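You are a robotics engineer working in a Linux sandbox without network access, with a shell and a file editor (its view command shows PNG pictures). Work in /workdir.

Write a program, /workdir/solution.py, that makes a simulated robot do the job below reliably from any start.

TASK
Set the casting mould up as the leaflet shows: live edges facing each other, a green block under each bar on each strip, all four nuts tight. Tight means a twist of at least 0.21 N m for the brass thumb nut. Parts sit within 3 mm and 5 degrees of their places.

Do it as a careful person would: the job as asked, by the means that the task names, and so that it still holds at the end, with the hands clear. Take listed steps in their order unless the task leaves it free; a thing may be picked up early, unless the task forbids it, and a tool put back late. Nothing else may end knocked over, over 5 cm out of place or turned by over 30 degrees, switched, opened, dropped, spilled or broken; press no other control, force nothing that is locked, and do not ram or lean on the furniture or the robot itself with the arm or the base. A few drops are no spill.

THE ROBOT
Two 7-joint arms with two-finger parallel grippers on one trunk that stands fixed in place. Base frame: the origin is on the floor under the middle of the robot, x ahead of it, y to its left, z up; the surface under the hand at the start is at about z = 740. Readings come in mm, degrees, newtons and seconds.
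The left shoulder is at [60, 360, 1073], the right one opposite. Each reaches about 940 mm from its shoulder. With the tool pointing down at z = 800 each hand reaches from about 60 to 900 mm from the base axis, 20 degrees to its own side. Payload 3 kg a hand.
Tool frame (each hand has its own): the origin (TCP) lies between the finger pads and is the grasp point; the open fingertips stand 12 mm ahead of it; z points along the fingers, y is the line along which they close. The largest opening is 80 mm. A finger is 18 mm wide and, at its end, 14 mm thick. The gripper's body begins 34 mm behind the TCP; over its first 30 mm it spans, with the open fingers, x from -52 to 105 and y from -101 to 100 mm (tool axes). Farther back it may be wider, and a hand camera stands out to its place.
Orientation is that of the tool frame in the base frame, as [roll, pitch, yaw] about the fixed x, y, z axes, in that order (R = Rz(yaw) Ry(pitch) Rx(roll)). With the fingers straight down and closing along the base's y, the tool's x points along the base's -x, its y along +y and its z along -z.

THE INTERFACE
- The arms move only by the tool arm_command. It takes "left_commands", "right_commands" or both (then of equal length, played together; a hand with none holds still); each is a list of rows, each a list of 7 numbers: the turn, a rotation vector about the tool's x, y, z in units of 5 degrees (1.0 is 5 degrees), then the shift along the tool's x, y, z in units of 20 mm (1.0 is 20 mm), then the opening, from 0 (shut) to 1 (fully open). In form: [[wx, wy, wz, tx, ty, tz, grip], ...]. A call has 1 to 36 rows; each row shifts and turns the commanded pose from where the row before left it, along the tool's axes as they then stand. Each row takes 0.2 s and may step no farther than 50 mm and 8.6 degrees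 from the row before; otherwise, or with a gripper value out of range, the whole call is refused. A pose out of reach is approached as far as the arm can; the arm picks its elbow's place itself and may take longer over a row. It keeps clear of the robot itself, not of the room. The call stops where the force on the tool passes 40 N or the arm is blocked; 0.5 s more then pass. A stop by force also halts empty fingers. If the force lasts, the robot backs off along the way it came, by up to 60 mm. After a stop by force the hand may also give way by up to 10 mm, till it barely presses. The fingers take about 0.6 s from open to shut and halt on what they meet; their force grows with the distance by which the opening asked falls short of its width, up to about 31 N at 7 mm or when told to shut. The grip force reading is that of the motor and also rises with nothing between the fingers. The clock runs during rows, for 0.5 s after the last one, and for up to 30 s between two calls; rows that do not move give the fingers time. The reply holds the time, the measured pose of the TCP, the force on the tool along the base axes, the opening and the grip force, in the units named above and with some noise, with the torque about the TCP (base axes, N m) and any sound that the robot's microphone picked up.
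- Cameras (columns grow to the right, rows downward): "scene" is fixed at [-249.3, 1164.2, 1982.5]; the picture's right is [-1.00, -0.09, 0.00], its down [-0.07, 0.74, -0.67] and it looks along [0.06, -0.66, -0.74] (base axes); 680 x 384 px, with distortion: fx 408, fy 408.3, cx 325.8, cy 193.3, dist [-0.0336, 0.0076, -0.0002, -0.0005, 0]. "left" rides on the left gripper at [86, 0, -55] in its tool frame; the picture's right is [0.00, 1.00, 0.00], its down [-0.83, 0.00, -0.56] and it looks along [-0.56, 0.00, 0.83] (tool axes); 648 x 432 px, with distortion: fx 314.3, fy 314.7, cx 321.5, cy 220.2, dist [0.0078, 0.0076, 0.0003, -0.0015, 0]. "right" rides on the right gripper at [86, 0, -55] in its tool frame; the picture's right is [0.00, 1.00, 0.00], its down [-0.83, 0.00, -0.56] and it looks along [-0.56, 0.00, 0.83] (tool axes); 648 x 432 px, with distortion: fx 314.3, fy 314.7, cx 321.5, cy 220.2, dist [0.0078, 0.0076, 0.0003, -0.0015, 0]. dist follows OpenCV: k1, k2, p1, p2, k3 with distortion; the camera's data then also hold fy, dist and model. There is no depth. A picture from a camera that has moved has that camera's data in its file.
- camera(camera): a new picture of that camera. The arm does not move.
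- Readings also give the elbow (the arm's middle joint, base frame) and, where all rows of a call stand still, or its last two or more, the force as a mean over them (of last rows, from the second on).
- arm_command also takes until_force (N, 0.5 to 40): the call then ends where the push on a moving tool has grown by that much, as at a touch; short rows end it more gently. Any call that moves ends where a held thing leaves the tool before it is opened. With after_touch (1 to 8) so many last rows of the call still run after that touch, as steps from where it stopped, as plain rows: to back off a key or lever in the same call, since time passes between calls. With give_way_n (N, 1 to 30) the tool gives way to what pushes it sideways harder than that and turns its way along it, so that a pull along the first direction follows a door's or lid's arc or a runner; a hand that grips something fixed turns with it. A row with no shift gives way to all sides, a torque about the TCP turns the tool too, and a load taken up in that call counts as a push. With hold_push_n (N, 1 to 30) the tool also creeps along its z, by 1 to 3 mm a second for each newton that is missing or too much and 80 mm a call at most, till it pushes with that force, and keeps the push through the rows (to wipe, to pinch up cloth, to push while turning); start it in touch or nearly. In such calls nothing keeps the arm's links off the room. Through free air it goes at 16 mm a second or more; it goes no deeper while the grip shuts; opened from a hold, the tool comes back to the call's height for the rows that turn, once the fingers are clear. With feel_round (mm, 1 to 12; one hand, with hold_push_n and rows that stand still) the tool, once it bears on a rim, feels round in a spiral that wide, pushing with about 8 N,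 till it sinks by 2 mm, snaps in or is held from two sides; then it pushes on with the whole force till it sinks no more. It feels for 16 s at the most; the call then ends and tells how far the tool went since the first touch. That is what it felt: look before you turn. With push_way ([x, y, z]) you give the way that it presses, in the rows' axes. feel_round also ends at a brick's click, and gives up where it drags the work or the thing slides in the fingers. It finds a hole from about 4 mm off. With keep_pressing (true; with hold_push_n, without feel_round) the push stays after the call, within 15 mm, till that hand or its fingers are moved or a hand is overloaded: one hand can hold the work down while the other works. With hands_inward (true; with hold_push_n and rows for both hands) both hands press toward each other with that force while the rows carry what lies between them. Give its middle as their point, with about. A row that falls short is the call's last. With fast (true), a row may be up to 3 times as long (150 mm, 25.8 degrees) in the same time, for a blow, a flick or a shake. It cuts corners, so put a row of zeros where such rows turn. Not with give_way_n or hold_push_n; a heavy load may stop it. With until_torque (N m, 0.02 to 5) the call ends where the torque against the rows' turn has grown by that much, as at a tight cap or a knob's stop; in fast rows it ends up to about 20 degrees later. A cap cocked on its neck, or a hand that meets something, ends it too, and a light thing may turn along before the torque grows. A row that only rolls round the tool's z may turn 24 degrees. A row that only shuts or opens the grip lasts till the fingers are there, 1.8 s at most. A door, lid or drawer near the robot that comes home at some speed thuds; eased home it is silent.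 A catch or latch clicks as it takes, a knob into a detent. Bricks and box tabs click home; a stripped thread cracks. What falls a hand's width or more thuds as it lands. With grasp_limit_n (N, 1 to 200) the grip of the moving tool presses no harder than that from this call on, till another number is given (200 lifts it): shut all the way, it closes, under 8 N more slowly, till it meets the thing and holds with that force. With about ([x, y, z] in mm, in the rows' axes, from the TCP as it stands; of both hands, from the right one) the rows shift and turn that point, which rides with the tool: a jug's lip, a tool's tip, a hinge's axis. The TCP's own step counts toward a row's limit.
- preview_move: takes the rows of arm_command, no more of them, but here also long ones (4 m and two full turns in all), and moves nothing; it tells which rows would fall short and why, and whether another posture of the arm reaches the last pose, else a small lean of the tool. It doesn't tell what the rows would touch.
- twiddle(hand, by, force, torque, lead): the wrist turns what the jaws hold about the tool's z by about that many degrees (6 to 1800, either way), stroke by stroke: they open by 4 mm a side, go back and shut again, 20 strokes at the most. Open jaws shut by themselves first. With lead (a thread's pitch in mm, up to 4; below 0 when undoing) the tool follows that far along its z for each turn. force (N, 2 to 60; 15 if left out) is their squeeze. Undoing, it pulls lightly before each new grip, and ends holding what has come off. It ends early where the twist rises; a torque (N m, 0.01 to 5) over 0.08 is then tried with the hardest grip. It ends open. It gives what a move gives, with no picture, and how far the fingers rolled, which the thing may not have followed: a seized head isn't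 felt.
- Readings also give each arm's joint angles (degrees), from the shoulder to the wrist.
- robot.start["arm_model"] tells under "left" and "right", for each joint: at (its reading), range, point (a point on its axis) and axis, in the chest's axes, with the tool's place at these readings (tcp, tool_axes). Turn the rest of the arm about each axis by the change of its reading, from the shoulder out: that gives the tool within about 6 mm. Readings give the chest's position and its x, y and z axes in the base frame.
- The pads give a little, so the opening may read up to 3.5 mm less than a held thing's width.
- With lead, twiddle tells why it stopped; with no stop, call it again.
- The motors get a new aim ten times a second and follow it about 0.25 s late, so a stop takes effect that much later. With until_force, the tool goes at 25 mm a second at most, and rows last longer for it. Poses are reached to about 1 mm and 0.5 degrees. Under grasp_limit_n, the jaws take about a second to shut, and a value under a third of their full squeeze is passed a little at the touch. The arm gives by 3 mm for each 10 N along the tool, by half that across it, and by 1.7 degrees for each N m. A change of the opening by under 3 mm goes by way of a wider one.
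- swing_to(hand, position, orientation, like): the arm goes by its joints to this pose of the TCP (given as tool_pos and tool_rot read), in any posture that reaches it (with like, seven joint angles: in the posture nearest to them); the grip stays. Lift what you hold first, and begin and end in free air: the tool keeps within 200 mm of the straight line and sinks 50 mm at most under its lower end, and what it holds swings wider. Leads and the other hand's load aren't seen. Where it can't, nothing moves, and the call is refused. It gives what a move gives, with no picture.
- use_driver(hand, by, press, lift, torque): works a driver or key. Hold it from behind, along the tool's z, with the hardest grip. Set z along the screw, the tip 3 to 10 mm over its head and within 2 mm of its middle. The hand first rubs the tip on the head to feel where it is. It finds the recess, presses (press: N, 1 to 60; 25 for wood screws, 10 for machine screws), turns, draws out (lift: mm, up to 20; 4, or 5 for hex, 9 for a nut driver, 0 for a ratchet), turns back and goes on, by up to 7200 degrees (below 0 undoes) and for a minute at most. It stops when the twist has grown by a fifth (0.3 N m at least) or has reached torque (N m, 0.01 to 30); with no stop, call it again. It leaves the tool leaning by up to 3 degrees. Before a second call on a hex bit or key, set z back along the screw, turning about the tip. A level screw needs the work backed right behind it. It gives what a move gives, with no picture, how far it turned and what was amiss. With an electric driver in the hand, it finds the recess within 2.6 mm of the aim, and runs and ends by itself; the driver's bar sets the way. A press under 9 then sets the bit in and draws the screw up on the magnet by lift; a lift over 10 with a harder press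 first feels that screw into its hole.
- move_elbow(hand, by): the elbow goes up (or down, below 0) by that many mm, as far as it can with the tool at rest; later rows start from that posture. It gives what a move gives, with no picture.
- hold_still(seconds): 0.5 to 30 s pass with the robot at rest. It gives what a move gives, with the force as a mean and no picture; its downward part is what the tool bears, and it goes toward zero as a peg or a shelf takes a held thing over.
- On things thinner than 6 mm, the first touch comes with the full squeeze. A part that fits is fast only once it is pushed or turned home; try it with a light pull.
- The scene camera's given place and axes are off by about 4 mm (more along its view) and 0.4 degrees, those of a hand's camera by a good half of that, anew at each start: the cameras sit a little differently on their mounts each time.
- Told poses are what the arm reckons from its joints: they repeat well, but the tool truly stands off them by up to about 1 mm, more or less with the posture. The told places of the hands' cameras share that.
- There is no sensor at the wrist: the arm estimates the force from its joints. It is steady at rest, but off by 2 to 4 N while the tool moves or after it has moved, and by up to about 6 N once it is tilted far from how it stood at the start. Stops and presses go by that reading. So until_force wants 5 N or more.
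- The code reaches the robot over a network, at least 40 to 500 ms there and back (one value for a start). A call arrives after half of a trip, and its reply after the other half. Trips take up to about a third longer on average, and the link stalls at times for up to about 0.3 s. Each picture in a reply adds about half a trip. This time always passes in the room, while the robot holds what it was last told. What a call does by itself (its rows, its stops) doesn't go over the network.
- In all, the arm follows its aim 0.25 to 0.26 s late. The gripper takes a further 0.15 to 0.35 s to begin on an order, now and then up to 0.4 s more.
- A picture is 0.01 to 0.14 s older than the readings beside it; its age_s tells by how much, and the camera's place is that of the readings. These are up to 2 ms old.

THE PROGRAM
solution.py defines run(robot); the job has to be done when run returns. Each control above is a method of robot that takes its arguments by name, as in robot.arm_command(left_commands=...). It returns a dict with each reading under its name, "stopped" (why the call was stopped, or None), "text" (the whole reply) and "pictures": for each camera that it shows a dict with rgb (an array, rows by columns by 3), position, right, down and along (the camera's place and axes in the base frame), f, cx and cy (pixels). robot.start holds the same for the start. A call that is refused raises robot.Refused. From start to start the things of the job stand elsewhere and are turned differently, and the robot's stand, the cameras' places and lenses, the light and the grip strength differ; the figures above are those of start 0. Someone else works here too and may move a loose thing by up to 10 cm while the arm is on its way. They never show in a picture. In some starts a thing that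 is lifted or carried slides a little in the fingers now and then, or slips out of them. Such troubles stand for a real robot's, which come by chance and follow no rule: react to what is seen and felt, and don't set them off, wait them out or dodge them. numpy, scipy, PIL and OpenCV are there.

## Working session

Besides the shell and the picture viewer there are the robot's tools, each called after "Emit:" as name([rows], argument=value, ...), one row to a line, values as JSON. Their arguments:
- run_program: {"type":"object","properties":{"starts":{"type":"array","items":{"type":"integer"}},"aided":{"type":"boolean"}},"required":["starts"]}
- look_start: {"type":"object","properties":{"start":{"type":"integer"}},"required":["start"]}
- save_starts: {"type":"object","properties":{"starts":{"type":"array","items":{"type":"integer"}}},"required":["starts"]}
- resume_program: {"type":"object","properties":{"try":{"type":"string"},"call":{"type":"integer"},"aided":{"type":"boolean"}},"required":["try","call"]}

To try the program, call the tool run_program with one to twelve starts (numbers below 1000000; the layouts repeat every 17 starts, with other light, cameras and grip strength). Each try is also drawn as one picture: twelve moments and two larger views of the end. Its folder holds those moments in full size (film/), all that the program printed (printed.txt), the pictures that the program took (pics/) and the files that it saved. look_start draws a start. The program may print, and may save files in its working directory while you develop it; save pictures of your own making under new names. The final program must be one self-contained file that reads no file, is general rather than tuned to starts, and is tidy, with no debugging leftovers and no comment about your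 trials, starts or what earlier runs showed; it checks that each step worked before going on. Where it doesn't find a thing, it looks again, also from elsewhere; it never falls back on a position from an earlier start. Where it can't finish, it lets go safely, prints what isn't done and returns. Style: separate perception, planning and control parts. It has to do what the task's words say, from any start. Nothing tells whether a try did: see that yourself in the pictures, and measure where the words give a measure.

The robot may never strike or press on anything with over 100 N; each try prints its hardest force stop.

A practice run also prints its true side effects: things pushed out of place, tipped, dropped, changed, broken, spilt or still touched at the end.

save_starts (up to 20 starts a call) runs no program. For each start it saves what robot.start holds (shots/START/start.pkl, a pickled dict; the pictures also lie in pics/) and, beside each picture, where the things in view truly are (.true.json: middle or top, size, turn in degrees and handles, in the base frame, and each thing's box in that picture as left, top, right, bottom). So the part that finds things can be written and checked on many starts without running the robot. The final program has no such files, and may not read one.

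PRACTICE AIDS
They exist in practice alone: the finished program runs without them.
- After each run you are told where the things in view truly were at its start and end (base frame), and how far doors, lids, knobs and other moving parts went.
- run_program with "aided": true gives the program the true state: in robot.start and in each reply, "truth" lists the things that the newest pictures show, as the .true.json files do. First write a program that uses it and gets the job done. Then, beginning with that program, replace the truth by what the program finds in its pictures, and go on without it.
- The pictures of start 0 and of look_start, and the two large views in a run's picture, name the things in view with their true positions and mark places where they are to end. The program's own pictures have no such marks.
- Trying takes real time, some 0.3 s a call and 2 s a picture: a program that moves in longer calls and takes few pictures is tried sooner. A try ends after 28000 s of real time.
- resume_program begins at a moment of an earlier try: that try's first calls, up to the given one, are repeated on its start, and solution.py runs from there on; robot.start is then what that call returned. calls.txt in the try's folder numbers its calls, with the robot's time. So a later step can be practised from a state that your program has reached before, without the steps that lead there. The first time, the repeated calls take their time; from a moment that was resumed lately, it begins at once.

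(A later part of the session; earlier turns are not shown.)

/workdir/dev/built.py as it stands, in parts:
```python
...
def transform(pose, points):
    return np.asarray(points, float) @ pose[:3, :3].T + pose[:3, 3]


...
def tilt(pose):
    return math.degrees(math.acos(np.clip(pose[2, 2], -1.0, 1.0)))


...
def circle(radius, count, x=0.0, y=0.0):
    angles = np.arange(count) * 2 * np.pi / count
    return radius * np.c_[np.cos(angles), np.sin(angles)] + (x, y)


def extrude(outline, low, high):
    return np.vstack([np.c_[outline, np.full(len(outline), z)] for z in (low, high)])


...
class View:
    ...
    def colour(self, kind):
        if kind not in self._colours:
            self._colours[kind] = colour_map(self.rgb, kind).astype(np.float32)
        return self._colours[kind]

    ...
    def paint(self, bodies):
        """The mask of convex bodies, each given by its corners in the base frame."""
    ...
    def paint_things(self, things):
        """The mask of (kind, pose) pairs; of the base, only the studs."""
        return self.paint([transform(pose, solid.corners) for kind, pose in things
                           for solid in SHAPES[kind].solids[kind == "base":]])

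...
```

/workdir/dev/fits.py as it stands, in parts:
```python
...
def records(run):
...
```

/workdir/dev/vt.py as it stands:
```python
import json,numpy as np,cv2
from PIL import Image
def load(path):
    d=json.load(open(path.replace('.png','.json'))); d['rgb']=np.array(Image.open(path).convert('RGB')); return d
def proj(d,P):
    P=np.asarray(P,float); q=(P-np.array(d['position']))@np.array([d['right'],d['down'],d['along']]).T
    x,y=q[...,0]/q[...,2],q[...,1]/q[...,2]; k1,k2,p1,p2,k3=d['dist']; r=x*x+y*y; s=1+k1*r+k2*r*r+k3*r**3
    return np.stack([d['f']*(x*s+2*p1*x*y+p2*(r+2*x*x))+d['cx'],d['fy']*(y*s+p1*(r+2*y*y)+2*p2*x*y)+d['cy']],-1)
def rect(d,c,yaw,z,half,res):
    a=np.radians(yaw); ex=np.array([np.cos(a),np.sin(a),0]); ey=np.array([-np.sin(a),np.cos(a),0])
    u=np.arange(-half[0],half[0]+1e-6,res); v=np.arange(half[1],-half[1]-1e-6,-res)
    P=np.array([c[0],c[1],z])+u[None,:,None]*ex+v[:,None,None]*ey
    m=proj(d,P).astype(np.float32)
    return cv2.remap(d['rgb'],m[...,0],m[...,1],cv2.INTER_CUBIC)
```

```bash
cd /workdir && cat src/60_skills.py
```

```text
# ======================================================================================
# Control, 2: moving about, and taking the pictures that perception needs
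# ======================================================================================

PARKING = {side: shift(400, 520 * way, 1080) @ DOWN for side, way in (("left", 1), ("right", -1))}
BENCH_AREA = (180, -660), (1100, 860)
# Rounds of camera places over the bench: arm, x, y, and how far the camera is leant toward straight down.
SURVEYS = [
    [("left", 380, 520, 20), ("left", 600, 520, 10), ("left", 600, 200, 10), ("left", 380, 200, 20),
     ("right", 380, -330, 20), ("right", 600, -330, 10), ("right", 600, 20, 10), ("right", 380, 20, 20)],
    [("left", 420, 660, 26), ("left", 620, 620, 10), ("left", 660, 340, 8), ("left", 420, 340, 26),
     ("right", 420, -440, 26), ("right", 660, -400, 8), ("right", 620, -100, 10), ("right", 420, -100, 26)],
]
SURVEY_HEIGHT = 1130.0
SWING_HEIGHT = 1020.0


class Workplace:
    """The two arms and the scene that they share."""

    def __init__(self, robot):
        self.arms = {side: Arm(robot, side) for side in SHOULDERS}
        self.scene = Scene()

    def travel(self, arm, goal, then=None):
        """Bring an arm to a pose, with the other one out of the way unless it offers a part.
        `then` must be in reach from there."""
        other = self.arms[OTHER_SIDE[arm.side]]
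        if not other.load and goal is not PARKING[arm.side]:
            self.park(other)
        if arm.contorted:
            self.unwind(arm)
        path = route(self.scene.points(arm.load), arm.side, arm.aim, arm.twist, goal, arm.boxes)
        if not path or not arm.reaches(*path, *([] if then is None else [then])):
            self.scene.refused.append((arm.side, goal if then is None else then))
            raise NoWay(f"the {arm.side} arm has no way to its goal")
        arm.glide(*path)

    def try_travel(self, arm, goal):
        try:
            self.travel(arm, goal)
        except NoWay:
            return False
        return True

    @staticmethod
    def unwind(arm):
        """Rise well clear of the bench and take up the usual posture again."""
        arm.move(raised(arm.aim, max(0.0, SWING_HEIGHT - arm.pose[2, 3])), step=25.0)
        if arm.pose[2, 3] < SWING_HEIGHT - 90:
            raise Trouble(f"the {arm.side} arm can't rise")
        arm.swing(shift(*np.clip(arm.pose[:2, 3], 420, 560)[:1], arm.pose[1, 3], SWING_HEIGHT + 40) @ DOWN)

    def park(self, arm):
        if distance(arm.aim, PARKING[arm.side]) > 5.0:
            self.travel(arm, PARKING[arm.side])

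    def views_of(self, arm, target, distances, count, apart, taken=(), toward=()):
        """Pictures of a point from directions that are well apart."""
        candidates, taken, views = viewpoints(self.scene, arm.side, target, distances), list(taken), []
        for _ in range(count + 4):
            if len(views) == count or not candidates:
                break
            pose = next_viewpoint(candidates, target, taken, [arm.aim, *toward], apart)
            candidates = [candidate for candidate in candidates if candidate[1] is not pose]
            if self.try_travel(arm, pose):
                taken.append(pose)
                views.append(arm.look())
        return views

    def nearest_arm(self, point):
        """The arm that is at work if it can look at the point, else the one on that side."""
        def remoteness(arm):
            parked = distance(arm.aim, PARKING[arm.side]) < 5.0
            return max(650.0, np.linalg.norm((point - SHOULDERS[arm.side])[:2])) + 100 * parked
        return min(self.arms.values(), key=remoteness)

    def survey(self, places):
        views = []
        for side, x, y, lean in places:
            pose = turn(y=lean) @ DOWN
            pose = within_reach(side, shift(*((x, y, SURVEY_HEIGHT) - (pose @ CAMERA)[:3, 3])) @ pose)
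            if self.try_travel(self.arms[side], pose):
                views.append(self.arms[side].look())
        return views

    def explore(self):
        """Find the base, calibrate both cameras on it, and find the parts and the obstacles."""
        scene, views = self.scene, []
        for places in SURVEYS:
            views += self.survey(places)
            if scene.base is None and not self.find_base(views):
                continue
            self.find_missing(views, Plan(*BENCH_AREA, 3.0))
            scene.bench = Bench(views, Plan(*BENCH_AREA, 4.0), scene.things())
            if not scene.missing():
                return
        if scene.base is None:
            raise Trouble("the base is not in sight")

    def find_base(self, views):
        scene = self.scene
        for fit in search("base", views, Plan(*BENCH_AREA, 5.0), [], 2, levels=(TABLE_Z,)):
            scene.base = raised(fit.pose, TABLE_Z + PLATE - fit.pose[2, 3]) @ turn(z=180 * (fit.pose[0, 1] < 0))
            scene.bench = Bench(views, Plan(*BENCH_AREA, 4.0), scene.things())
            if all(self.calibrate(self.arms[side]) for side in ("right", "left")):
                return True
        scene.base = None
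        return False

    def calibrate(self, arm):
        """Fit the camera's seat on the hand to pictures of the base from all round."""
        views = self.views_of(arm, self.scene.base[:3, 3], (270, 320), 3, 38.0)
        fit = fit_shape("base", self.scene.base, views, (5, 5, 0.6, 0.05, 0.05, 3), 8.0, mount=arm.mount)
        arm.mount.calibrated = fit.support > 0.4
        if arm.mount.calibrated:
            self.scene.base = fit.pose
        else:
            arm.mount.correction = np.eye(4)
        return arm.mount.calibrated

    def find_missing(self, views, plan, thorough=False):
        """Search the views for parts that the scene lacks; thoroughly, also fallen over or on the mould."""
        scene = self.scene
        levels = (TABLE_Z, TABLE_Z + BOARD_HEIGHT)
        if thorough:
            levels += tuple(TABLE_Z + PLATE + z for z in (0, 24, 36, 58))
        for kind in ("long wall", "short wall", "red strip", "yellow strip", "bar", "block", "nut"):
            if scene.missing()[kind]:
                for fit in search(kind, views, plan, scene.things(), scene.missing()[kind], levels, thorough):
                    doubted = any(distance(fit.pose, pose) < 25 for pose in scene.false_finds)
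                    if fit.score > (FAIR_SCORE if thorough and not doubted else SURE_SCORE.get(kind, FAIR_SCORE + 0.1 * doubted)):
                        scene.parts.append(Part(kind, scene.grounded(kind, fit.pose)))

    def find_again(self, part):
        """Look for a part that is not where it was thought to be: around there, then everywhere."""
        scene, point = self.scene, np.r_[part.pose[:2, 3], TABLE_Z + 20]
        scene.parts.remove(part)
        scene.false_finds.append(part.pose)
        views = self.views_of(self.nearest_arm(point), point, (320, 260), 3, 35.0)
        if views:
            self.track_base(views)
            self.find_missing(views, Plan(point[:2] - 270, point[:2] + 270, 3.0), thorough=True)
        if scene.missing()[part.kind]:
            self.look_everywhere()

    def look_everywhere(self):
        views = []
        for places in SURVEYS:
            if self.scene.missing():
                views += self.survey(places)
                self.find_missing(views, Plan(*BENCH_AREA, 3.0), thorough=True)

    def look_again(self, part):
        """Take a fresh, close look at a part."""
        self.update(part, self.views_of(self.nearest_arm(part.pose[:3, 3]), part.pose[:3, 3], (220, 280, 340), 2, 35.0))

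    def update(self, part, views):
        scene = self.scene
        if (np.abs(transform(inverse(scene.base), part.pose[:3, 3])[:2]) < SHAPES["base"].size[:2] / 2).all():
            self.require_base(views)
        fit = confirm(part.kind, part.pose, views, scene.things(part))
        if not fit:
            part.slot, part.lost = None, True
            raise Trouble(f"a {part.kind} is not where it was")
        part.pose = scene.grounded(part.kind, fit.pose)

    def track_base(self, views):
        """Update the base's pose, and with it that of the parts on it; False if it doesn't show there."""
        scene = self.scene
        for play in (3.0, 9.0):
            fit = fit_shape("base", scene.base, views, (play, play, 0.5, 0.05, 0.05, play / 2), play, scene.things()[1:])
            if fit.support > 0.45:
                scene.move_base(fit.pose)
                return True
        return False

    def require_base(self, views):
        if not self.track_base(views):
            self.scene.base_lost = True
            raise Trouble("the base doesn't show where it was")

    def find_base_again(self):
        """Look for the base, with all that is on it, around where it last was."""
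        scene, last = self.scene, self.scene.base
        views = self.views_of(self.nearest_arm(last[:3, 3]), last[:3, 3], (380, 330), 3, 30.0)
        load = [(part.kind, inverse(last) @ part.pose) for part in scene.parts if part.slot]
        fit = search_laden_base(last, load, views)
        if not fit:
            raise Trouble("the base is not in sight")
        scene.move_base(fit.pose)
        scene.base_lost = False

    def inspect(self):
        """Look at the mould and free the slots of parts that don't sit right."""
        scene = self.scene
        views = self.views_of(self.nearest_arm(scene.base[:3, 3]), scene.base[:3, 3] + 20 * UP, (250, 300), 2, 42.0)
        self.require_base(views)
        for part in [part for part in scene.parts if part.slot and part.kind != "nut"]:
            fit = confirm(part.kind, part.pose, views, scene.things(part))
            if fit:
                part.pose = fit.pose
            if scene.is_covered(part):
                continue
            if not fit or not sits_right(scene.base, part):
                print(f"a {part.kind} doesn't sit right")
                part.slot = None


# ======================================================================================
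# Control, 3: taking, seating and tightening parts
# ======================================================================================

THREAD_PITCH = 1.25
SNUG = 1.0
NUT_FACET, STROKE = 45.0, 270.0
LIGHT_GRIP = 9.0
HAUL_STROKE = 45.0
SEARCH_RINGS = [(-radius * math.cos(angle), -radius * math.sin(angle), 0.4 * (i % 3 - 1)) for radius, count in ((1.7, 6), (2.8, 9))
                for i, angle in enumerate((np.arange(count) + 0.5) * 2 * np.pi / count)]


class Handler:
    """What the hands do with a part."""

    def __init__(self, workplace):
        self.place, self.scene = workplace, workplace.scene

    def look_closely(self, transfer):
        """See the part from the side and from right above its grasp."""
        arm, part = self.place.arms[transfer.side], transfer.part
        above = within_reach(arm.side, raised(transfer.grasp, 62.0))
        distances = (170, 220) if part.kind in ROUND else (230, 280)
        views = self.place.views_of(arm, part.pose[:3, 3], distances, 1, 25.0, taken=[above], toward=[above])
        self.place.travel(arm, above, then=transfer.grasp)
        views.append(arm.look())
        self.place.update(part, views)
        if self.scene.stud_of(part):
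            raise Trouble("a nut turns out to be on a stud")

    def pick(self, transfer):
        arm, part, grasp = self.place.arms[transfer.side], transfer.part, transfer.grasp
        arm.open_to(transfer.source.opening)
        if distance(arm.aim, grasp) > 90 or angle_between(arm.aim, grasp) > 10:
            self.place.travel(arm, within_reach(arm.side, raised(grasp, 62.0)), then=grasp)
        arm.glide(backed(grasp, 35.0))
        if arm.lower(grasp) > 2.5:
            self.scene.refused.append((arm.side, grasp))
            raise Trouble(f"the hand met something on its way down to a {part.kind}")
        arm.take(part, transfer.source.pose, transfer.hold)
        if not arm.move(raised(arm.aim, 12.0), raised(arm.aim, 35.0), step=12.0):
            raise Trouble(f"lifting a {part.kind} failed: {arm.stopped}")

    def hand_over(self, giver, meeting):
        """Pass the held part to the other hand, and return that hand."""
        part, taker = giver.load, self.place.arms[OTHER_SIDE[giver.side]]
        self.place.travel(giver, meeting.pose @ giver.hold.pose)
        aside, back, tool = relay_approach(part.pose @ meeting.relay.pose)
        self.place.travel(taker, aside, then=tool)
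        taker.grip = (meeting.relay.width + 24) / FULL_OPENING
        taker.glide(back)
        fit = fit_shape(part.kind, part.pose, [taker.look()], (3, 3, 3, 1.5, 2, 2), 7.0)
        pose = fit.pose if fit.support > 0.4 else part.pose
        tool = pose @ meeting.relay.pose
        taker.glide(tool @ shift(z=-25))
        if not taker.move(tool, step=5.0, until_force=TOUCH):
            raise Trouble(f"the {taker.side} hand met something on its way to a {part.kind}")
        taker.take(part, pose, meeting.relay)
        self.withdraw(giver)
        return taker

    def withdraw(self, arm):
        """Leave the part to the other hand."""
        arm.open_to(min(FULL_OPENING, arm.width + 24))
        arm.glide(*relay_approach(arm.aim)[1::-1])
        arm.grip = 1.0
        self.place.park(arm)

    def check_hold(self, arm, view):
        """Measure how the part lies in the fingers now."""
        part = arm.load
        fit = fit_held(part.kind, part.pose, view, [("base", self.scene.base)])
        if not arm.holds_width(arm.hold.width) or fit.support < 0.35:
            raise Trouble(f"a {part.kind} is not in the fingers as it should be")
        part.pose, arm.hold = fit.pose, replace(arm.hold, pose=inverse(fit.pose) @ arm.pose)

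    def aim_at(self, arm, slot, seat):
        """The tool pose that puts the held part at `seat` (on the base), by a fresh picture of both."""
        view = arm.look()
        self.check_hold(arm, view)
        self.place.require_base([view])
        tool = seated_tool(slot.kind, self.scene.base @ seat, arm.hold)
        points = self.scene.points(arm.load)
        if not slot_goals(self.scene, slot.kind, [slot], arm.hold) or clearance(
                points, hand_boxes(arm.hold.width + RELEASE_PLAY), tool, stretch=3.0) < -2.0:
            raise Trouble(f"a {slot.kind} has slid too far in the fingers")
        return tool

    def seat(self, arm, goal):
        """Carry the held part to its slot and work it in."""
        slot, scene = goal.slot, self.scene
        seat = inverse(scene.base) @ goal.pose
        depth = THREAD_START if slot.kind == "nut" else 0.0
        tool = goal.pose @ arm.hold.pose
        over_studs = scene.base[2, 3] + STUD_TOP + 14 - lowest(slot.kind, goal.pose)
        self.place.travel(arm, within_reach(arm.side, raised(tool, over_studs)), then=tool)
        tool = self.aim_at(arm, slot, seat)
        close = max(slot.entry + 8, 38.0 if slot.kind == "long wall" else 22.0)
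        if over_studs > close + 10:
            arm.glide(raised(tool, arm.aim[2, 3] - tool[2, 3]), raised(tool, close))
            tool = self.aim_at(arm, slot, seat)
        if slot.kind == "long wall":
            outward = shift(*(2.0 * goal.pose[:3, 1]))
            arm.glide(raised(outward @ tool, close))
            arm.lower(raised(outward @ tool, slot.entry + 3.5), gently=0.0)
        if arm.aim[2, 3] - tool[2, 3] < close + 15:
            arm.move(raised(tool, arm.aim[2, 3] - tool[2, 3]))
        self.work_in(arm, slot, raised(tool, depth))
        part = arm.load
        part.slot = slot
        part.pose = raised(scene.base @ seat, depth)
        arm.load = None
        if slot.kind == "nut":
            arm.close(LIGHT_GRIP)
            self.screw(arm, part)
        self.let_go(arm)

    def work_in(self, arm, slot, tool):
        """Lower the part; where it rides on an edge, rub it round under a light push till it drops in.
        A part that stays just above its place is left to settle, and to be judged by eye."""
        slack = 3.5 if slot.kind == "nut" else 1.5
        free = arm.torque
        gap = arm.lower(raised(tool, -1.0), gently=12.0 if slot.entry < 20 else slot.entry + 4) - 1.0
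        riding_end = math.copysign(1.0, np.cross(UP, arm.torque - free) @ tool[:3, 0])
        lengthwise = [(-2.8 * riding_end, 0.0, 0.0)] if slot.kind == "long wall" else []
        centre, steps = tool, iter(lengthwise + SEARCH_RINGS if slot.entry else ())
        while gap > slack and arm.holds_width(arm.hold.width):
            step = next(steps, None)
            if step is None:
                break
            arm.press_along(shift(*(centre[:3, :2] @ step[:2] * (1, 1, 0))) @ centre @ turn(z=step[2]), TOUCH)
            before, gap = gap, arm.pose[2, 3] - tool[2, 3]
            if gap > slack and before - gap > 3.5:
                centre, steps = raised(arm.aim, -gap), iter(SEARCH_RINGS)
                gap = arm.lower(raised(centre, -1.0), gently=12.0) - 1.0
        if gap > slot.safe or not arm.holds_width(arm.hold.width):
            raise Trouble(f"a {slot.kind} won't go into its place")
        if gap > slack:
            arm.move(raised(centre, gap))

    def screw(self, arm, nut):
        """Run a held nut down its stud and, if the bar's other end is held too, draw it tight."""
        while self.scene.height_of(nut) > SNUG + 0.05:
            self.stroke(arm, nut, LIGHT_GRIP, (self.scene.height_of(nut) - SNUG) * 360 / THREAD_PITCH)
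        nut.run_down = True
        if self.scene.is_due(nut):
            self.draw_tight(arm, nut)

    def stroke(self, arm, nut, force, most, pace=23.0):
        """Turn a nut by up to `most` degrees, after a fresh grip if the wrist has little way left."""
        if arm.twist < 40.0 - STROKE / 2:
            back = NUT_FACET * math.floor((STROKE / 2 + 3 - arm.twist) / NUT_FACET)
            arm.regrip(NUT_WIDTH + 10, -back, arm.aim[2, 3] - (nut.pose @ holds("nut")[0].pose)[2, 3], LIGHT_GRIP)
            if force > LIGHT_GRIP and not arm.stopped:
                arm.close(force)
        start = arm.twist
        if arm.stopped or not arm.holds_width(NUT_WIDTH) or not arm.roll(min(most, start + STROKE / 2), pace):
            raise Trouble("the fingers have lost a nut on its stud")
        nut.pose = raised(nut.pose, (arm.twist - start) * THREAD_PITCH / 360)

    def draw_tight(self, arm, nut):
        """Turn a nut with the firmest grip till its knurls have twice forced the fingers apart.
        That takes a twist of the grip force times the length of a flat: 0.3 N m or more."""
        arm.close()
        narrowest, slips = arm.width, 0
        while slips < 2:
            if self.scene.height_of(nut) < -3.0:
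                raise Trouble("a nut doesn't get tight")
            self.stroke(arm, nut, STRONGEST_GRIP, 2 * NUT_FACET / 3, pace=7.5)
            slipped = arm.width > narrowest + 0.6
            narrowest, slips = arm.width if slipped else min(narrowest, arm.width), slips + slipped
        nut.tight = True

    def resume_nut(self, nut):
        """Take hold of a nut that is loose on its stud and go on turning it."""
        scene = self.scene
        self.place.look_again(nut)
        if scene.stud_of(nut) is not nut.slot:
            nut.slot, nut.run_down = None, False
            raise Trouble("a nut is not on its stud")
        seat, height = scene.base @ nut.slot.pose, scene.height_of(nut)
        nut.pose = raised(seat, np.clip(height, -0.5, THREAD_START))
        regrip = plan_regrip(scene, nut)
        if not regrip:
            scene.refused.clear()
            raise Trouble("a nut is out of reach")
        arm, tool = self.place.arms[regrip[0]], regrip[1]
        self.place.travel(arm, raised(tool, 35.0), then=tool)
        self.place.track_base([arm.look()])
        arm.open_to(44.0)
        arm.lower(shift(*(scene.base @ nut.slot.pose - seat)[:3, 3]) @ tool)
        arm.close(LIGHT_GRIP)
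        if nut.run_down and height < SNUG + 2.0:
            self.draw_tight(arm, nut)
        else:
            self.screw(arm, nut)
        self.let_go(arm)

    def haul(self, target):
        """Pull the base some way toward the robot by one of its studs."""
        scene = self.scene
        grip = plan_haul(scene)
        if not grip:
            raise Trouble("the base is out of reach")
        arm, tool = self.place.arms[grip[0]], grip[1]
        pull = shift(max(-HAUL_STROKE, target[0, 3] - scene.base[0, 3]))
        self.place.travel(arm, raised(tool, 45.0), then=tool)
        arm.open_to(STUD_HOLD.width + 30)
        if arm.lower(tool) > 2.5:
            raise Trouble("the hand met something on its way down to a stud")
        arm.close(LIGHT_GRIP)
        arm.close()
        if not arm.holds_width(STUD_HOLD.width):
            raise Trouble("the fingers missed a stud")
        arm.move(pull @ arm.aim, step=6.0, rest=1)
        scene.move_base(shift(*(arm.pose - tool)[:2, 3]) @ scene.base)
        scene.base_lost = True
        arm.open_to(STUD_HOLD.width + 20)
        self.let_go(arm)

    def put_down(self, arm, goal):
        """Set the held part down on a free spot."""
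        part = arm.load
        tool = goal.pose @ arm.hold.pose
        self.place.travel(arm, within_reach(arm.side, raised(tool, 25.0)), then=tool)
        arm.lower(raised(tool, -3.0))
        level = lowest(part.kind, goal.pose)
        rest = upright(part.pose) if tilt(part.pose) < 45 else part.pose
        self.let_go(arm)
        part.pose = raised(rest, level - lowest(part.kind, rest))

    def let_go(self, arm):
        """Open a little and rise clear."""
        arm.open_to(min(FULL_OPENING, arm.width + RELEASE_PLAY + 1))
        arm.move(backed(arm.aim, 15.0), within_reach(arm.side, backed(arm.aim, 50.0)), step=18.0)
        arm.grip = 1.0
```

```bash
cd /workdir && cat dev/t17.py dev/brief.sh dev/fits.py; ls runs | tail -20; ls runs/031_start27 | head -20
```

```text
from fits import *
run=sys.argv[1]; F,V,_=records(run); ims=[]
for n in map(int,sys.argv[2:]):
    for r in F:
        if r['n']==n and (r['what']=='held' or len(ims)<6):
            vs=V(r); P=r['fit'] if r['fit'] is not None else r['guess']
            print(n,r['what'],r['kind'],r['score'],np.round(colour_agreement(r['kind'],P,vs,r['others']),2),vs[0].file[-14:])
            ims.append(overlay(vs[-1],[(r['kind'],P)],1))
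            if os.environ.get('COL'): ims.append(np.dstack([vs[-1].colour(r['kind'])*255]*3).astype(np.uint8))
            break
sheet(ims,2)
#!/bin/bash
# prints only the remarkable lines of a run's log
cut -c1-${W:-180} /workdir/runs/$1/printed.txt | grep -v '^ *$' | grep -v -e ' close ' -e ' roll ' -e ' take ' -e ' sits .* True' -e 'lower gap -\?[01]\.' -e '\]  base ' -e 'held .* s0\.[6-9].*ERR\[ *-\?[01]\.[0-9 ] *-\?[01]\.[0-9 ] *-\?[01]\.' -e 'confirm .* s0\.[6-9]' -e '-> slot' -e '^.*\] cal ' -e 'confirm block NONE' | awk '/ press /{n++; next} {if(n)print "   ("n" presses)"; n=0; print}'
from data import *
import pickle
def records(run):
    fits,joints=pickle.load(open(f'/workdir/runs/{run}/fits.pkl','rb'))
    files=[f for f in sorted(glob.glob(f'/workdir/runs/{run}/pics/*.json')) if 'scene' not in f and 'true' not in f and os.path.exists(f[:-5]+'.png')]
    pos=np.array([json.load(open(f))['position'] for f in files]); num=np.array([int(os.path.basename(f).split('_')[0]) for f in files])
    def views(r):
        out=[]
        for v in r['views']:
            d=np.linalg.norm(pos-v['told'][:3,3],axis=1); c=np.where(d<0.01)[0]
            if not len(c): return None
            i=c[np.argmin(np.abs(num[c]-1.36*r['n']))]
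            w=View(load(files[i][:-5]+'.png'),v['tool'],v['opening'],Mount(v['correction'],True)); w.file=files[i]; out.append(w)
        return out
    return fits,views,joints
025_start1
025_start2
025_start6
025_start9
026_start0
026_start10
026_start13
026_start6
027_start6
028_start6
029_start4
030_start6
031_start21
031_start23
031_start25
031_start27
031_start28
031_start29
031_start31
031_start32
calls.txt
film
film.png
fits.pkl
pics
printed.txt
solution.py
state_0048.bin
state_0070.bin
state_0092.bin
state_0098.bin
state_0120.bin
state_0143.bin
state_0149.bin
state_0171.bin
state_0177.bin
state_0199.bin
state_0219.bin
state_0225.bin
state_0245.bin
```

```bash
cd /workdir && W=200 dev/brief.sh 031_start27 | tail -45; cd dev && COL=1 python3 t17.py 031_start27 393 410
```

```text
[0|0] WALL 11:59:51
[48|56] missing {}
[78|128]  confirm yellow strip [491.1 -96.5 759.9] h179.9 t0.5 s0.55 d[-0.2 -1.  -1.1  0.5 -0.2 -0.1] ERR[ 1.1  1.5 -1.1] t0
[88|142]  held yellow strip s0.59 n38 d(tool)[ 0.3 -0.1  0.2] rot[ 0.  -0.  -0.1] in tool [-22.2  -3.1  14.5] ERR[ 0.8  0.5 -0. ] t1
[112|173]  held long wall s0.76 n29 d(tool)[-0.   0.4  3.2] rot[-0.4  0.1 -0.1] in tool [ 0.2  0.4 26.7] ERR[-0.2  0.8  3. ] t1
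[114|175]  held long wall s0.73 n27 d(tool)[ 0.  -0.1 -0. ] rot[ 0.1  0.  -0. ] in tool [ 0.2  0.3 26.7] ERR[0.1 0.6 3.6] t0
[135|212]  held long wall s0.56 n34 d(tool)[-0.1  0.4  0.3] rot[ 0.8 -0.2 -0.2] in tool [67.   0.  39.3] ERR[0.5 1.4 0.7] t1
[137|214]  held long wall s0.59 n34 d(tool)[-0.1  0.2  0.1] rot[ 0.3  0.2 -0.1] in tool [67.   0.2 39.3] ERR[0.5 1.6 1. ] t1
[149|228]  sits long wall False [-1.4 56.9 17.2] h-0.1 t1.9
a long wall doesn't sit right
[163|245]  held long wall s0.76 n26 d(tool)[ 0.   0.2 -0.1] rot[-0.3  0.1 -0.1] in tool [ 0.7  0.3 23.3] ERR[1.1 1.2 2.7] t1
[165|247]  held long wall s0.69 n27 d(tool)[ 0.   0.1 -0. ] rot[-0.1  0.  -0. ] in tool [ 0.7  0.4 23.2] ERR[0.9 1.2 2.9] t1
[182|272] SWING left [-6.8, -1.9, -16.1, 122.4, -0.5, 59.6, -22.8]
[239|354]  held block s0.57 n19 d(tool)[-0.1  0.9 -0.2] rot[-0.2  0.3  0. ] in tool [-0.1  0.8  9.6] ERR[-0.2  1.3 -0.5] t1
[259|381]  held block s0.55 n19 d(tool)[-0.1  0.9 -0.2] rot[-0.   0.2  0. ] in tool [0.1 0.9 9.7] ERR[ 0.1  1.8 -0.7] t0
[261|382]  held block s0.51 n17 d(tool)[0.1 0.1 0. ] rot[-0.2  0.2 -0. ] in tool [0.2 1.  9.7] ERR[ 0.   2.  -0.6] t0
[279|410]  held block s0.55 n19 d(tool)[-0.1  0.9 -0.2] rot[-0.   0.3  0. ] in tool [-0.3  0.9 10. ] ERR[ 0.3  1.2 -0.4] t0
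[281|412]  held block s0.49 n18 d(tool)[-0.2  0.1 -0.1] rot[-0.1  0.2  0. ] in tool [-0.4  1.   9.8] ERR[-0.6  1.6 -0.8] t1
a block is not where it was
[302|437]  search block ['[ 276.9 -267.   750.9] h-135.5 t1.6 r0 s0.76 ERR[ 0.9  1.  -0.1] t0']
[302|437] missing {}
a block is not where it was
[319|457]  search block ['[ 277.  -266.9  751. ] h-135.1 t1.5 r0 s0.73 ERR[ 1.   1.1 -0. ] t0']
[319|457] missing {}
a block is not where it was
[336|477]  search block ['[ 276.9 -266.8  751.1] h-0.0 t1.6 r0 s0.75 ERR[0.9 1.2 0.1] t0']
[336|477] missing {}
a block is not where it was
[353|496]  search block ['[ 276.9 -267.   750.8] h-0.0 t1.4 r0 s0.79 ERR[ 0.9  1.  -0.2] t0']
[353|496] missing {}
a block is not where it was
[370|515]  search block ['[ 276.6 -267.   750.7] h-0.0 t1.6 r0 s0.76 ERR[ 0.6  1.  -0.3] t0']
[370|515] missing {}
a block is not where it was
[387|536]  search block ['[ 276.7 -267.1  750.6] h45.0 t0.3 r0 s0.71 ERR[ 0.7  0.9 -0.4] t0']
[387|536] missing {}
a block is not where it was
[404|557]  search block ['[ 276.8 -267.   750.5] h-135.0 t1.4 r0 s0.78 ERR[ 0.8  1.  -0.5] t0']
[404|557] missing {}
a block is not where it was
Not done, still to be placed or tightened: block, bar, bar, nut, nut, nut, nut
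[416|576] END 12:13:48
393 confirm block None [0.6 0. ] /432_left.json
410 confirm block None [0.58 0.  ] /450_left.json
```

View /tmp/m0.png

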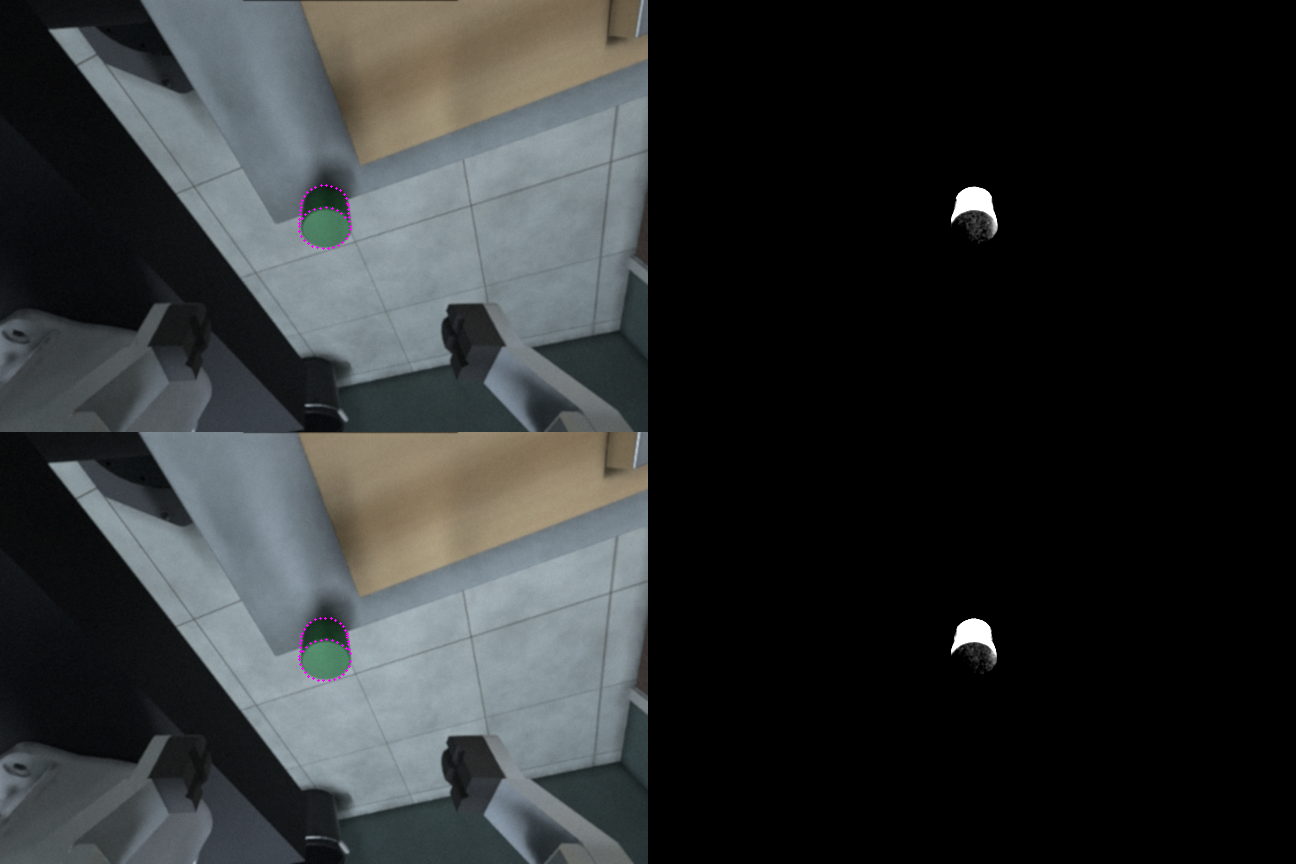

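```bash
cd /workdir && cat dev/data.py
```

```text
import sys,glob,json,os; sys.path.insert(0,'/workdir/dev')
os.environ['OMP_NUM_THREADS']='1'; os.environ['OPENBLAS_NUM_THREADS']='1'
from built import *
from vt import load
from PIL import Image
np.set_printoptions(precision=2,suppress=True,linewidth=160)
KN={'brass thumb nut':'nut','hold-down bar':'bar','long mould wall':'long wall','short mould wall':'short wall','mould base':'base','pressure block':'block','red live-edge strip':'red strip','yellow live-edge strip':'yellow strip'}
NOM=shift(85.7,0,-54.2); NOM[:3,:3]=np.array([[0,1,0],[-0.8265,0,-0.5629],[-0.5629,0,0.8265]]).T
SURV={int(d.split('start')[1]):d for d in glob.glob('/workdir/runs/00[89]_start*')}
def getview(f,mounts,opening=80):
    p=load(f); h=f.split('_')[-1][:-4]; v=View(p,None,opening,mounts[h]); v.tool=v.told@inverse(NOM); v.hand=h; v.file=f; return v
def survey(s):
    d=SURV[s]; mounts={'left':Mount(),'right':Mount()}
    vs=[getview(f,mounts) for f in sorted(glob.glob(d+'/pics/*.png')) if 'scene' not in f and '/000' not in f]
    T=[]
    for t in json.load(open(d+'/truth.json')):
        if t['name'] in KN:
            P=shift(*t['centre'])@turn(z=t['yaw']); k=KN[t['name']]
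            if k=='base': P[2,3]=758
            T.append((k,P,t['tilt']))
    return vs,mounts,T
def overlay(v,things,scale=2,crop=None,clear=False):
    im=v.pixels.copy()
    if clear: im[v.clear<0.5]=im[v.clear<0.5]//2+np.array([100,0,0],np.uint8)
    im=cv2.resize(im,None,fx=scale,fy=scale,interpolation=cv2.INTER_CUBIC)
    for k,P in things:
        pts=visible_edges(k,P,v,[])[0]
        if len(pts):
            for u in v.project(transform(P,pts))[0]: cv2.circle(im,(int((u[0]+.5)*scale),int((u[1]+.5)*scale)),1,(255,0,255),-1)
    if crop is not None:
        u=v.project(crop[0])[0]*scale; h=int(crop[1]*scale); im=cv2.getRectSubPix(im,(2*h,2*h),(float(u[0]),float(u[1])))
    return im
def sheet(ims,cols,out='/tmp/m0.png'):
    h=max(i.shape[0] for i in ims); w=max(i.shape[1] for i in ims); W=np.zeros((h*((len(ims)+cols-1)//cols),w*cols,3),np.uint8)
    for n,i in enumerate(ims): W[n//cols*h:n//cols*h+i.shape[0],n%cols*w:n%cols*w+i.shape[1]]=i
    Image.fromarray(W).save(out)
```

```bash
cd /workdir/dev && cat > t20.py <<'EOF'
# colour stats of blocks and the mat in close views
from fits import *
for run in sys.argv[1:]:
    F,V,_=records(run); rows=[]; mat=[]
    for r in F:
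        if r['what']=='confirm' and r['kind']=='block' and len(r['views'])==2:
            vs=V(r)
            if not vs: continue
            P=r['fit'] if r['fit'] is not None else r['guess']
            if P[2,3]>770 or tilt(P)>10: continue
            for v in vs:
                sm=cv2.GaussianBlur(v.rgb,(0,0),0.7); R,G,B=np.log(np.maximum(sm-4,4)).transpose(2,0,1); w,y=R-G,G-B
                m=v.paint([transform(P,extrude(circle(9,12),11,11))])>0
                if m.sum()>20: rows.append((np.median((y-w/2)[m]),np.median(-w[m]),np.median(sm[...,1][m]),np.median(y[m])))
                mm=(v.colour('mat')>0.9)&(v.paint_things([('block',P)])==0)&(v.clear>0.9)
                mm=cv2.erode(mm.astype(np.uint8),np.ones((9,9)))>0
                if mm.sum()>5000: mat.append((np.percentile((y-w/2)[mm],50),np.percentile((y-w/2)[mm],95),np.percentile(-w[mm],50),np.median(sm[...,1][mm]),np.median(y[mm])))
    rows=np.array(rows); mat=np.array(mat)
    print(run,len(rows),'top min',rows.min(0) if len(rows) else None,'max',rows.max(0) if len(rows) else None)
    print('     mat',len(mat),mat.min(0) if len(mat) else None,mat.max(0) if len(mat) else None)
EOF
python3 t20.py 031_start21 031_start25 031_start27 031_start28 031_start29 031_start31 031_start32 026_start0 026_start10 026_start13 026_start6 2>&1 | tail -30
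```

```text
031_start21 8 top min [ 0.75  0.7  84.41  0.4 ] max [  0.93   0.88 122.72   0.49]
     mat 6 [ 0.33  0.36  0.42 84.31  0.12] [  0.34   1.04   0.43 109.86   0.12]
031_start25 10 top min [ 0.72  0.59 44.14  0.42] max [  1.38   1.24 123.12   0.75]
     mat 7 [ 0.39  0.44  0.39 71.61  0.19] [ 0.88  1.14  0.76 97.5   0.5 ]
031_start27 22 top min [ 0.51  0.51 58.11  0.25] max [  1.03   1.   154.6    0.53]
     mat 6 [ 0.33  0.38  0.43 79.7   0.12] [  0.35   0.72   0.46 122.37   0.13]
031_start28 8 top min [ 0.58  0.57 78.25  0.3 ] max [  1.02   0.98 126.87   0.53]
     mat 4 [ 0.33  0.63  0.43 86.74  0.11] [  0.37   1.27   0.48 100.77   0.13]
031_start29 8 top min [ 0.65  0.57 60.74  0.37] max [  1.14   1.05 119.21   0.61]
     mat 5 [ 0.4   0.5   0.45 72.23  0.18] [  0.82   1.11   0.73 112.66   0.45]
031_start31 8 top min [ 0.79  0.63 76.92  0.48] max [  1.11   0.93 147.62   0.65]
     mat 8 [  0.4    0.43   0.38 104.39   0.21] [  0.42   1.13   0.4  129.22   0.22]
031_start32 8 top min [ 0.51  0.4  85.57  0.31] max [  1.04   0.79 129.82   0.65]
     mat 6 [ 0.39  0.42  0.33 70.88  0.21] [  0.42   1.05   0.36 122.12   0.26]
026_start0 8 top min [ 0.71  0.64 71.94  0.39] max [  1.05   0.94 121.81   0.58]
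     mat 8 [ 0.34  0.38  0.39 74.33  0.15] [  0.39   1.35   0.43 108.07   0.17]
026_start10 0 top min None max None
     mat 0 None None
026_start13 8 top min [ 0.66  0.57 84.5   0.38] max [  1.03   0.88 125.58   0.59]
     mat 7 [ 0.38  0.41  0.38 77.02  0.19] [  0.93   1.16   0.79 109.19   0.54]
026_start6 12 top min [  0.5    0.46 100.25   0.27] max [  0.98   0.89 133.69   0.55]
     mat 9 [ 0.34  0.4   0.39 85.11  0.13] [  0.38   1.     0.46 119.38   0.17]
```

```bash
cd /workdir && for s in 21 23 25 28 29 31 32; do echo "== $s"; grep -a 'confirm' runs/031_start$s/printed.txt | grep -a -v 's0\.[6-9]' | grep -av 's1\.0' | cut -c1-150 | head -14; done
```

```text
== 21
[56|92]  confirm red strip NONE [665.7 -57.6 753.5] h-76.5 t3.5
[73|120]  confirm red strip NONE [664.7 -56.8 752. ] h-76.7 t0.0
[90|147]  confirm red strip NONE [664.5 -56.9 752. ] h-76.8 t0.0
[487|732]  confirm yellow strip NONE [733.4   3.1 768.7] h-90.4 t1.0
[548|826]  confirm bar NONE [ 840.8 -423.   755. ] h-0.3 t0.0
[584|877]  confirm yellow strip NONE [733.5   3.2 768.9] h-90.3 t1.0
[584|877]  confirm block NONE [670.2 -51.8 792.5] h-0.3 t2.0
[584|877]  confirm block NONE [734.7 -50.6 792.8] h-0.3 t3.1
[584|877]  confirm block NONE [736.5  57.3 792.7] h-0.3 t1.1
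[824|1427]  confirm yellow strip NONE [731.8   3.6 769.1] h-90.6 t1.0
[824|1427]  confirm block NONE [668.3 -51.1 792.6] h-0.6 t2.0
[824|1427]  confirm block NONE [670.   61.  792.9] h7.5 t80.1
[824|1427]  confirm block NONE [732.7 -50.3 793. ] h-0.6 t3.2
== 23
[56|111]  confirm red strip NONE [ 477.2 -133.4  759.4] h-8.8 t4.3
[79|172]  confirm red strip [ 466.1 -165.4  759.6] h-5.3 t2.1 s0.58 d[ 0.1  0.5 -1.4 -2.   0.3  0.2] ERR[ 0.1 -0.4 -1.4] t0
[121|307]  confirm red strip [ 465.6 -165.4  759.8] h-5.3 t2.1 s0.57 d[-0.  -0.1 -1.2 -2.1  0.2  0.1] ERR[-0.4 -0.4 -1.2] t0
[135|353]  confirm red strip [ 465.7 -165.2  759.5] h-5.3 t2.0 s0.59 d[ 0.1  0.3 -1.5 -2.   0.3  0. ] ERR[-0.3 -0.2 -1.5] t0
== 25
[476|816]  confirm block NONE [557.  -17.8 792. ] h5.1 t1.2
[476|816]  confirm block NONE [480.7  84.7 792.4] h5.0 t2.2
[476|816]  confirm block NONE [488.9 -24.3 792.5] h5.1 t0.8
[726|1430]  confirm block NONE [557.6 -18.  792.9] h4.7 t1.2
[726|1430]  confirm block NONE [481.9  84.9 793.3] h4.7 t2.3
[726|1430]  confirm block NONE [489.4 -24.2 793.3] h4.7 t0.8
[726|1430]  confirm block NONE [548.4  91.4 793.6] h4.7 t1.0
== 28
[54|100]  confirm yellow strip [ 489.6 -197.3  760.8] h180.0 t0.4 s0.59 d[ 1.2 -1.2 -0.2  0.4  0.   0.1] ERR[-0.4  0.7 -0.2] t0
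[76|138]  confirm red strip NONE [ 489.4 -134.9  754.1] h-1.3 t2.8
[397|698]  confirm yellow strip NONE [487.3  98.2 770.5] h-91.6 t1.8
[545|967]  confirm yellow strip NONE [487.7  97.7 769.3] h-91.9 t1.8
[545|967]  confirm block NONE [422.6  46.1 792.5] h-0.3 t0.7
[545|967]  confirm block NONE [491.3  43.3 791.9] h-1.5 t1.0
[815|1619]  confirm yellow strip NONE [486.1  98.6 770.6] h-92.0 t1.8
[815|1619]  confirm block NONE [425.9 155.8 794.1] h-0.2 t5.7
[815|1619]  confirm block NONE [420.8  47.2 793.8] h-0.5 t0.6
[815|1619]  confirm block NONE [491.1 153.8 794.3] h-1.7 t2.9
[815|1619]  confirm block NONE [489.6  44.2 793.2] h-1.7 t1.0
== 29
[148|200]  confirm long wall [436.5 414.3 768.9] h89.5 t6.3 s0.49 d[ 0.6  1.2 -2.4  1.2 -0.3  0. ] ERR[ 2.5  0.3 -1.1] t0
[343|459]  confirm bar [ 490.4 -374.2  755.3] h0.3 t1.4 s0.48 d[-0.3  1.3  0.3 -1.1  0.8  0.5] ERR[  0.4 -57.2   0.3] t0
[365|484]  confirm bar NONE [ 490.4 -374.2  755. ] h0.4 t0.0
[425|572]  confirm block NONE [438.  -25.8 793. ] h-0.3 t2.1
[425|572]  confirm block NONE [505.3 -26.3 792.5] h-0.3 t1.0
== 31
[132|185]  confirm long wall [551.3 305.  769. ] h0.2 t0.2 s0.54 d[ 0.8 -0.2 -1.  -0.1 -0.1  0.2] ERR[ 1.3  0.  -1. ] t0
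[394|538]  confirm block NONE [622.1  74.4 792. ] h-0.5 t2.5
[394|538]  confirm block NONE [553.8 -35.6 792. ] h0.0 t0.7
[394|538]  confirm block NONE [620.6 -36.5 791.2] h0.0 t2.7
[642|1075]  confirm block NONE [550.8 -36.6 792.2] h-0.3 t0.7
[642|1075]  confirm block NONE [617.7 -37.9 791.4] h-0.3 t2.7
== 32
[68|104]  confirm red strip NONE [ 589.2 -277.6  761. ] h179.8 t0.0
[372|516]  confirm block NONE [615.6 -23.2 791.4] h-0.2 t0.3
[372|516]  confirm block NONE [ 542.5 -129.   791.6] h-3.0 t1.6
[372|516]  confirm block NONE [ 609.4 -132.5  791. ] h-2.9 t1.9
[640|1117]  confirm block NONE [614.7 -24.4 791.4] h-0.2 t0.3
[640|1117]  confirm block NONE [ 541.5 -130.1  791.6] h-3.0 t1.6
[640|1117]  confirm block NONE [ 608.3 -133.6  791. ] h-3.0 t1.9
```

```bash
cd /workdir/dev && grep -a -m12 -e 'red strip' ../runs/031_start21/printed.txt | cut -c1-200; COL=1 python3 t17.py 031_start21 56 73 90
```

```text
[48|59] plan red strip [665.7 -57.6 753.5] h-76.5 t3.5 right c19 hold[-40.    0.1  10.5] p0 tw[28.7 -1.4 -3.2] -> STAGE [ 696. -324.  761.]
[56|92]  confirm red strip NONE [665.7 -57.6 753.5] h-76.5 t3.5
a red strip is not where it was
[67|104]  search red strip ['[664.7 -56.8 751.3] h-76.7 t0.4 r0 s0.61 ERR[ 0.7  1.2 -0.7] t0']
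[67|104] plan red strip [664.7 -56.8 752. ] h-76.7 t0.0 right c18 hold[-40.    0.1  10.5] p0 tw[28.4  0.  -0. ] -> STAGE [ 696. -324.  761.]
[73|120]  confirm red strip NONE [664.7 -56.8 752. ] h-76.7 t0.0
a red strip is not where it was
[84|131]  search red strip ['[664.5 -56.9 751.5] h-76.8 t0.6 r0 s0.62 ERR[ 0.5  1.1 -0.5] t0']
[84|131] plan red strip [664.5 -56.9 752. ] h-76.8 t0.0 right c18 hold[-40.    0.1  10.5] p0 tw[28.4  0.  -0. ] -> STAGE [ 696. -324.  761.]
[90|147]  confirm red strip NONE [664.5 -56.9 752. ] h-76.8 t0.0
a red strip is not where it was
[101|159]  search red strip ['[664.8 -56.8 751.3] h-76.8 t0.5 r0 s0.63 ERR[ 0.8  1.2 -0.7] t0']
56 confirm red strip None [0.89 0.  ] 064_right.json
73 confirm red strip None [0.93 0.  ] 084_right.json
90 confirm red strip None [0.93 0.01] 104_right.json
```

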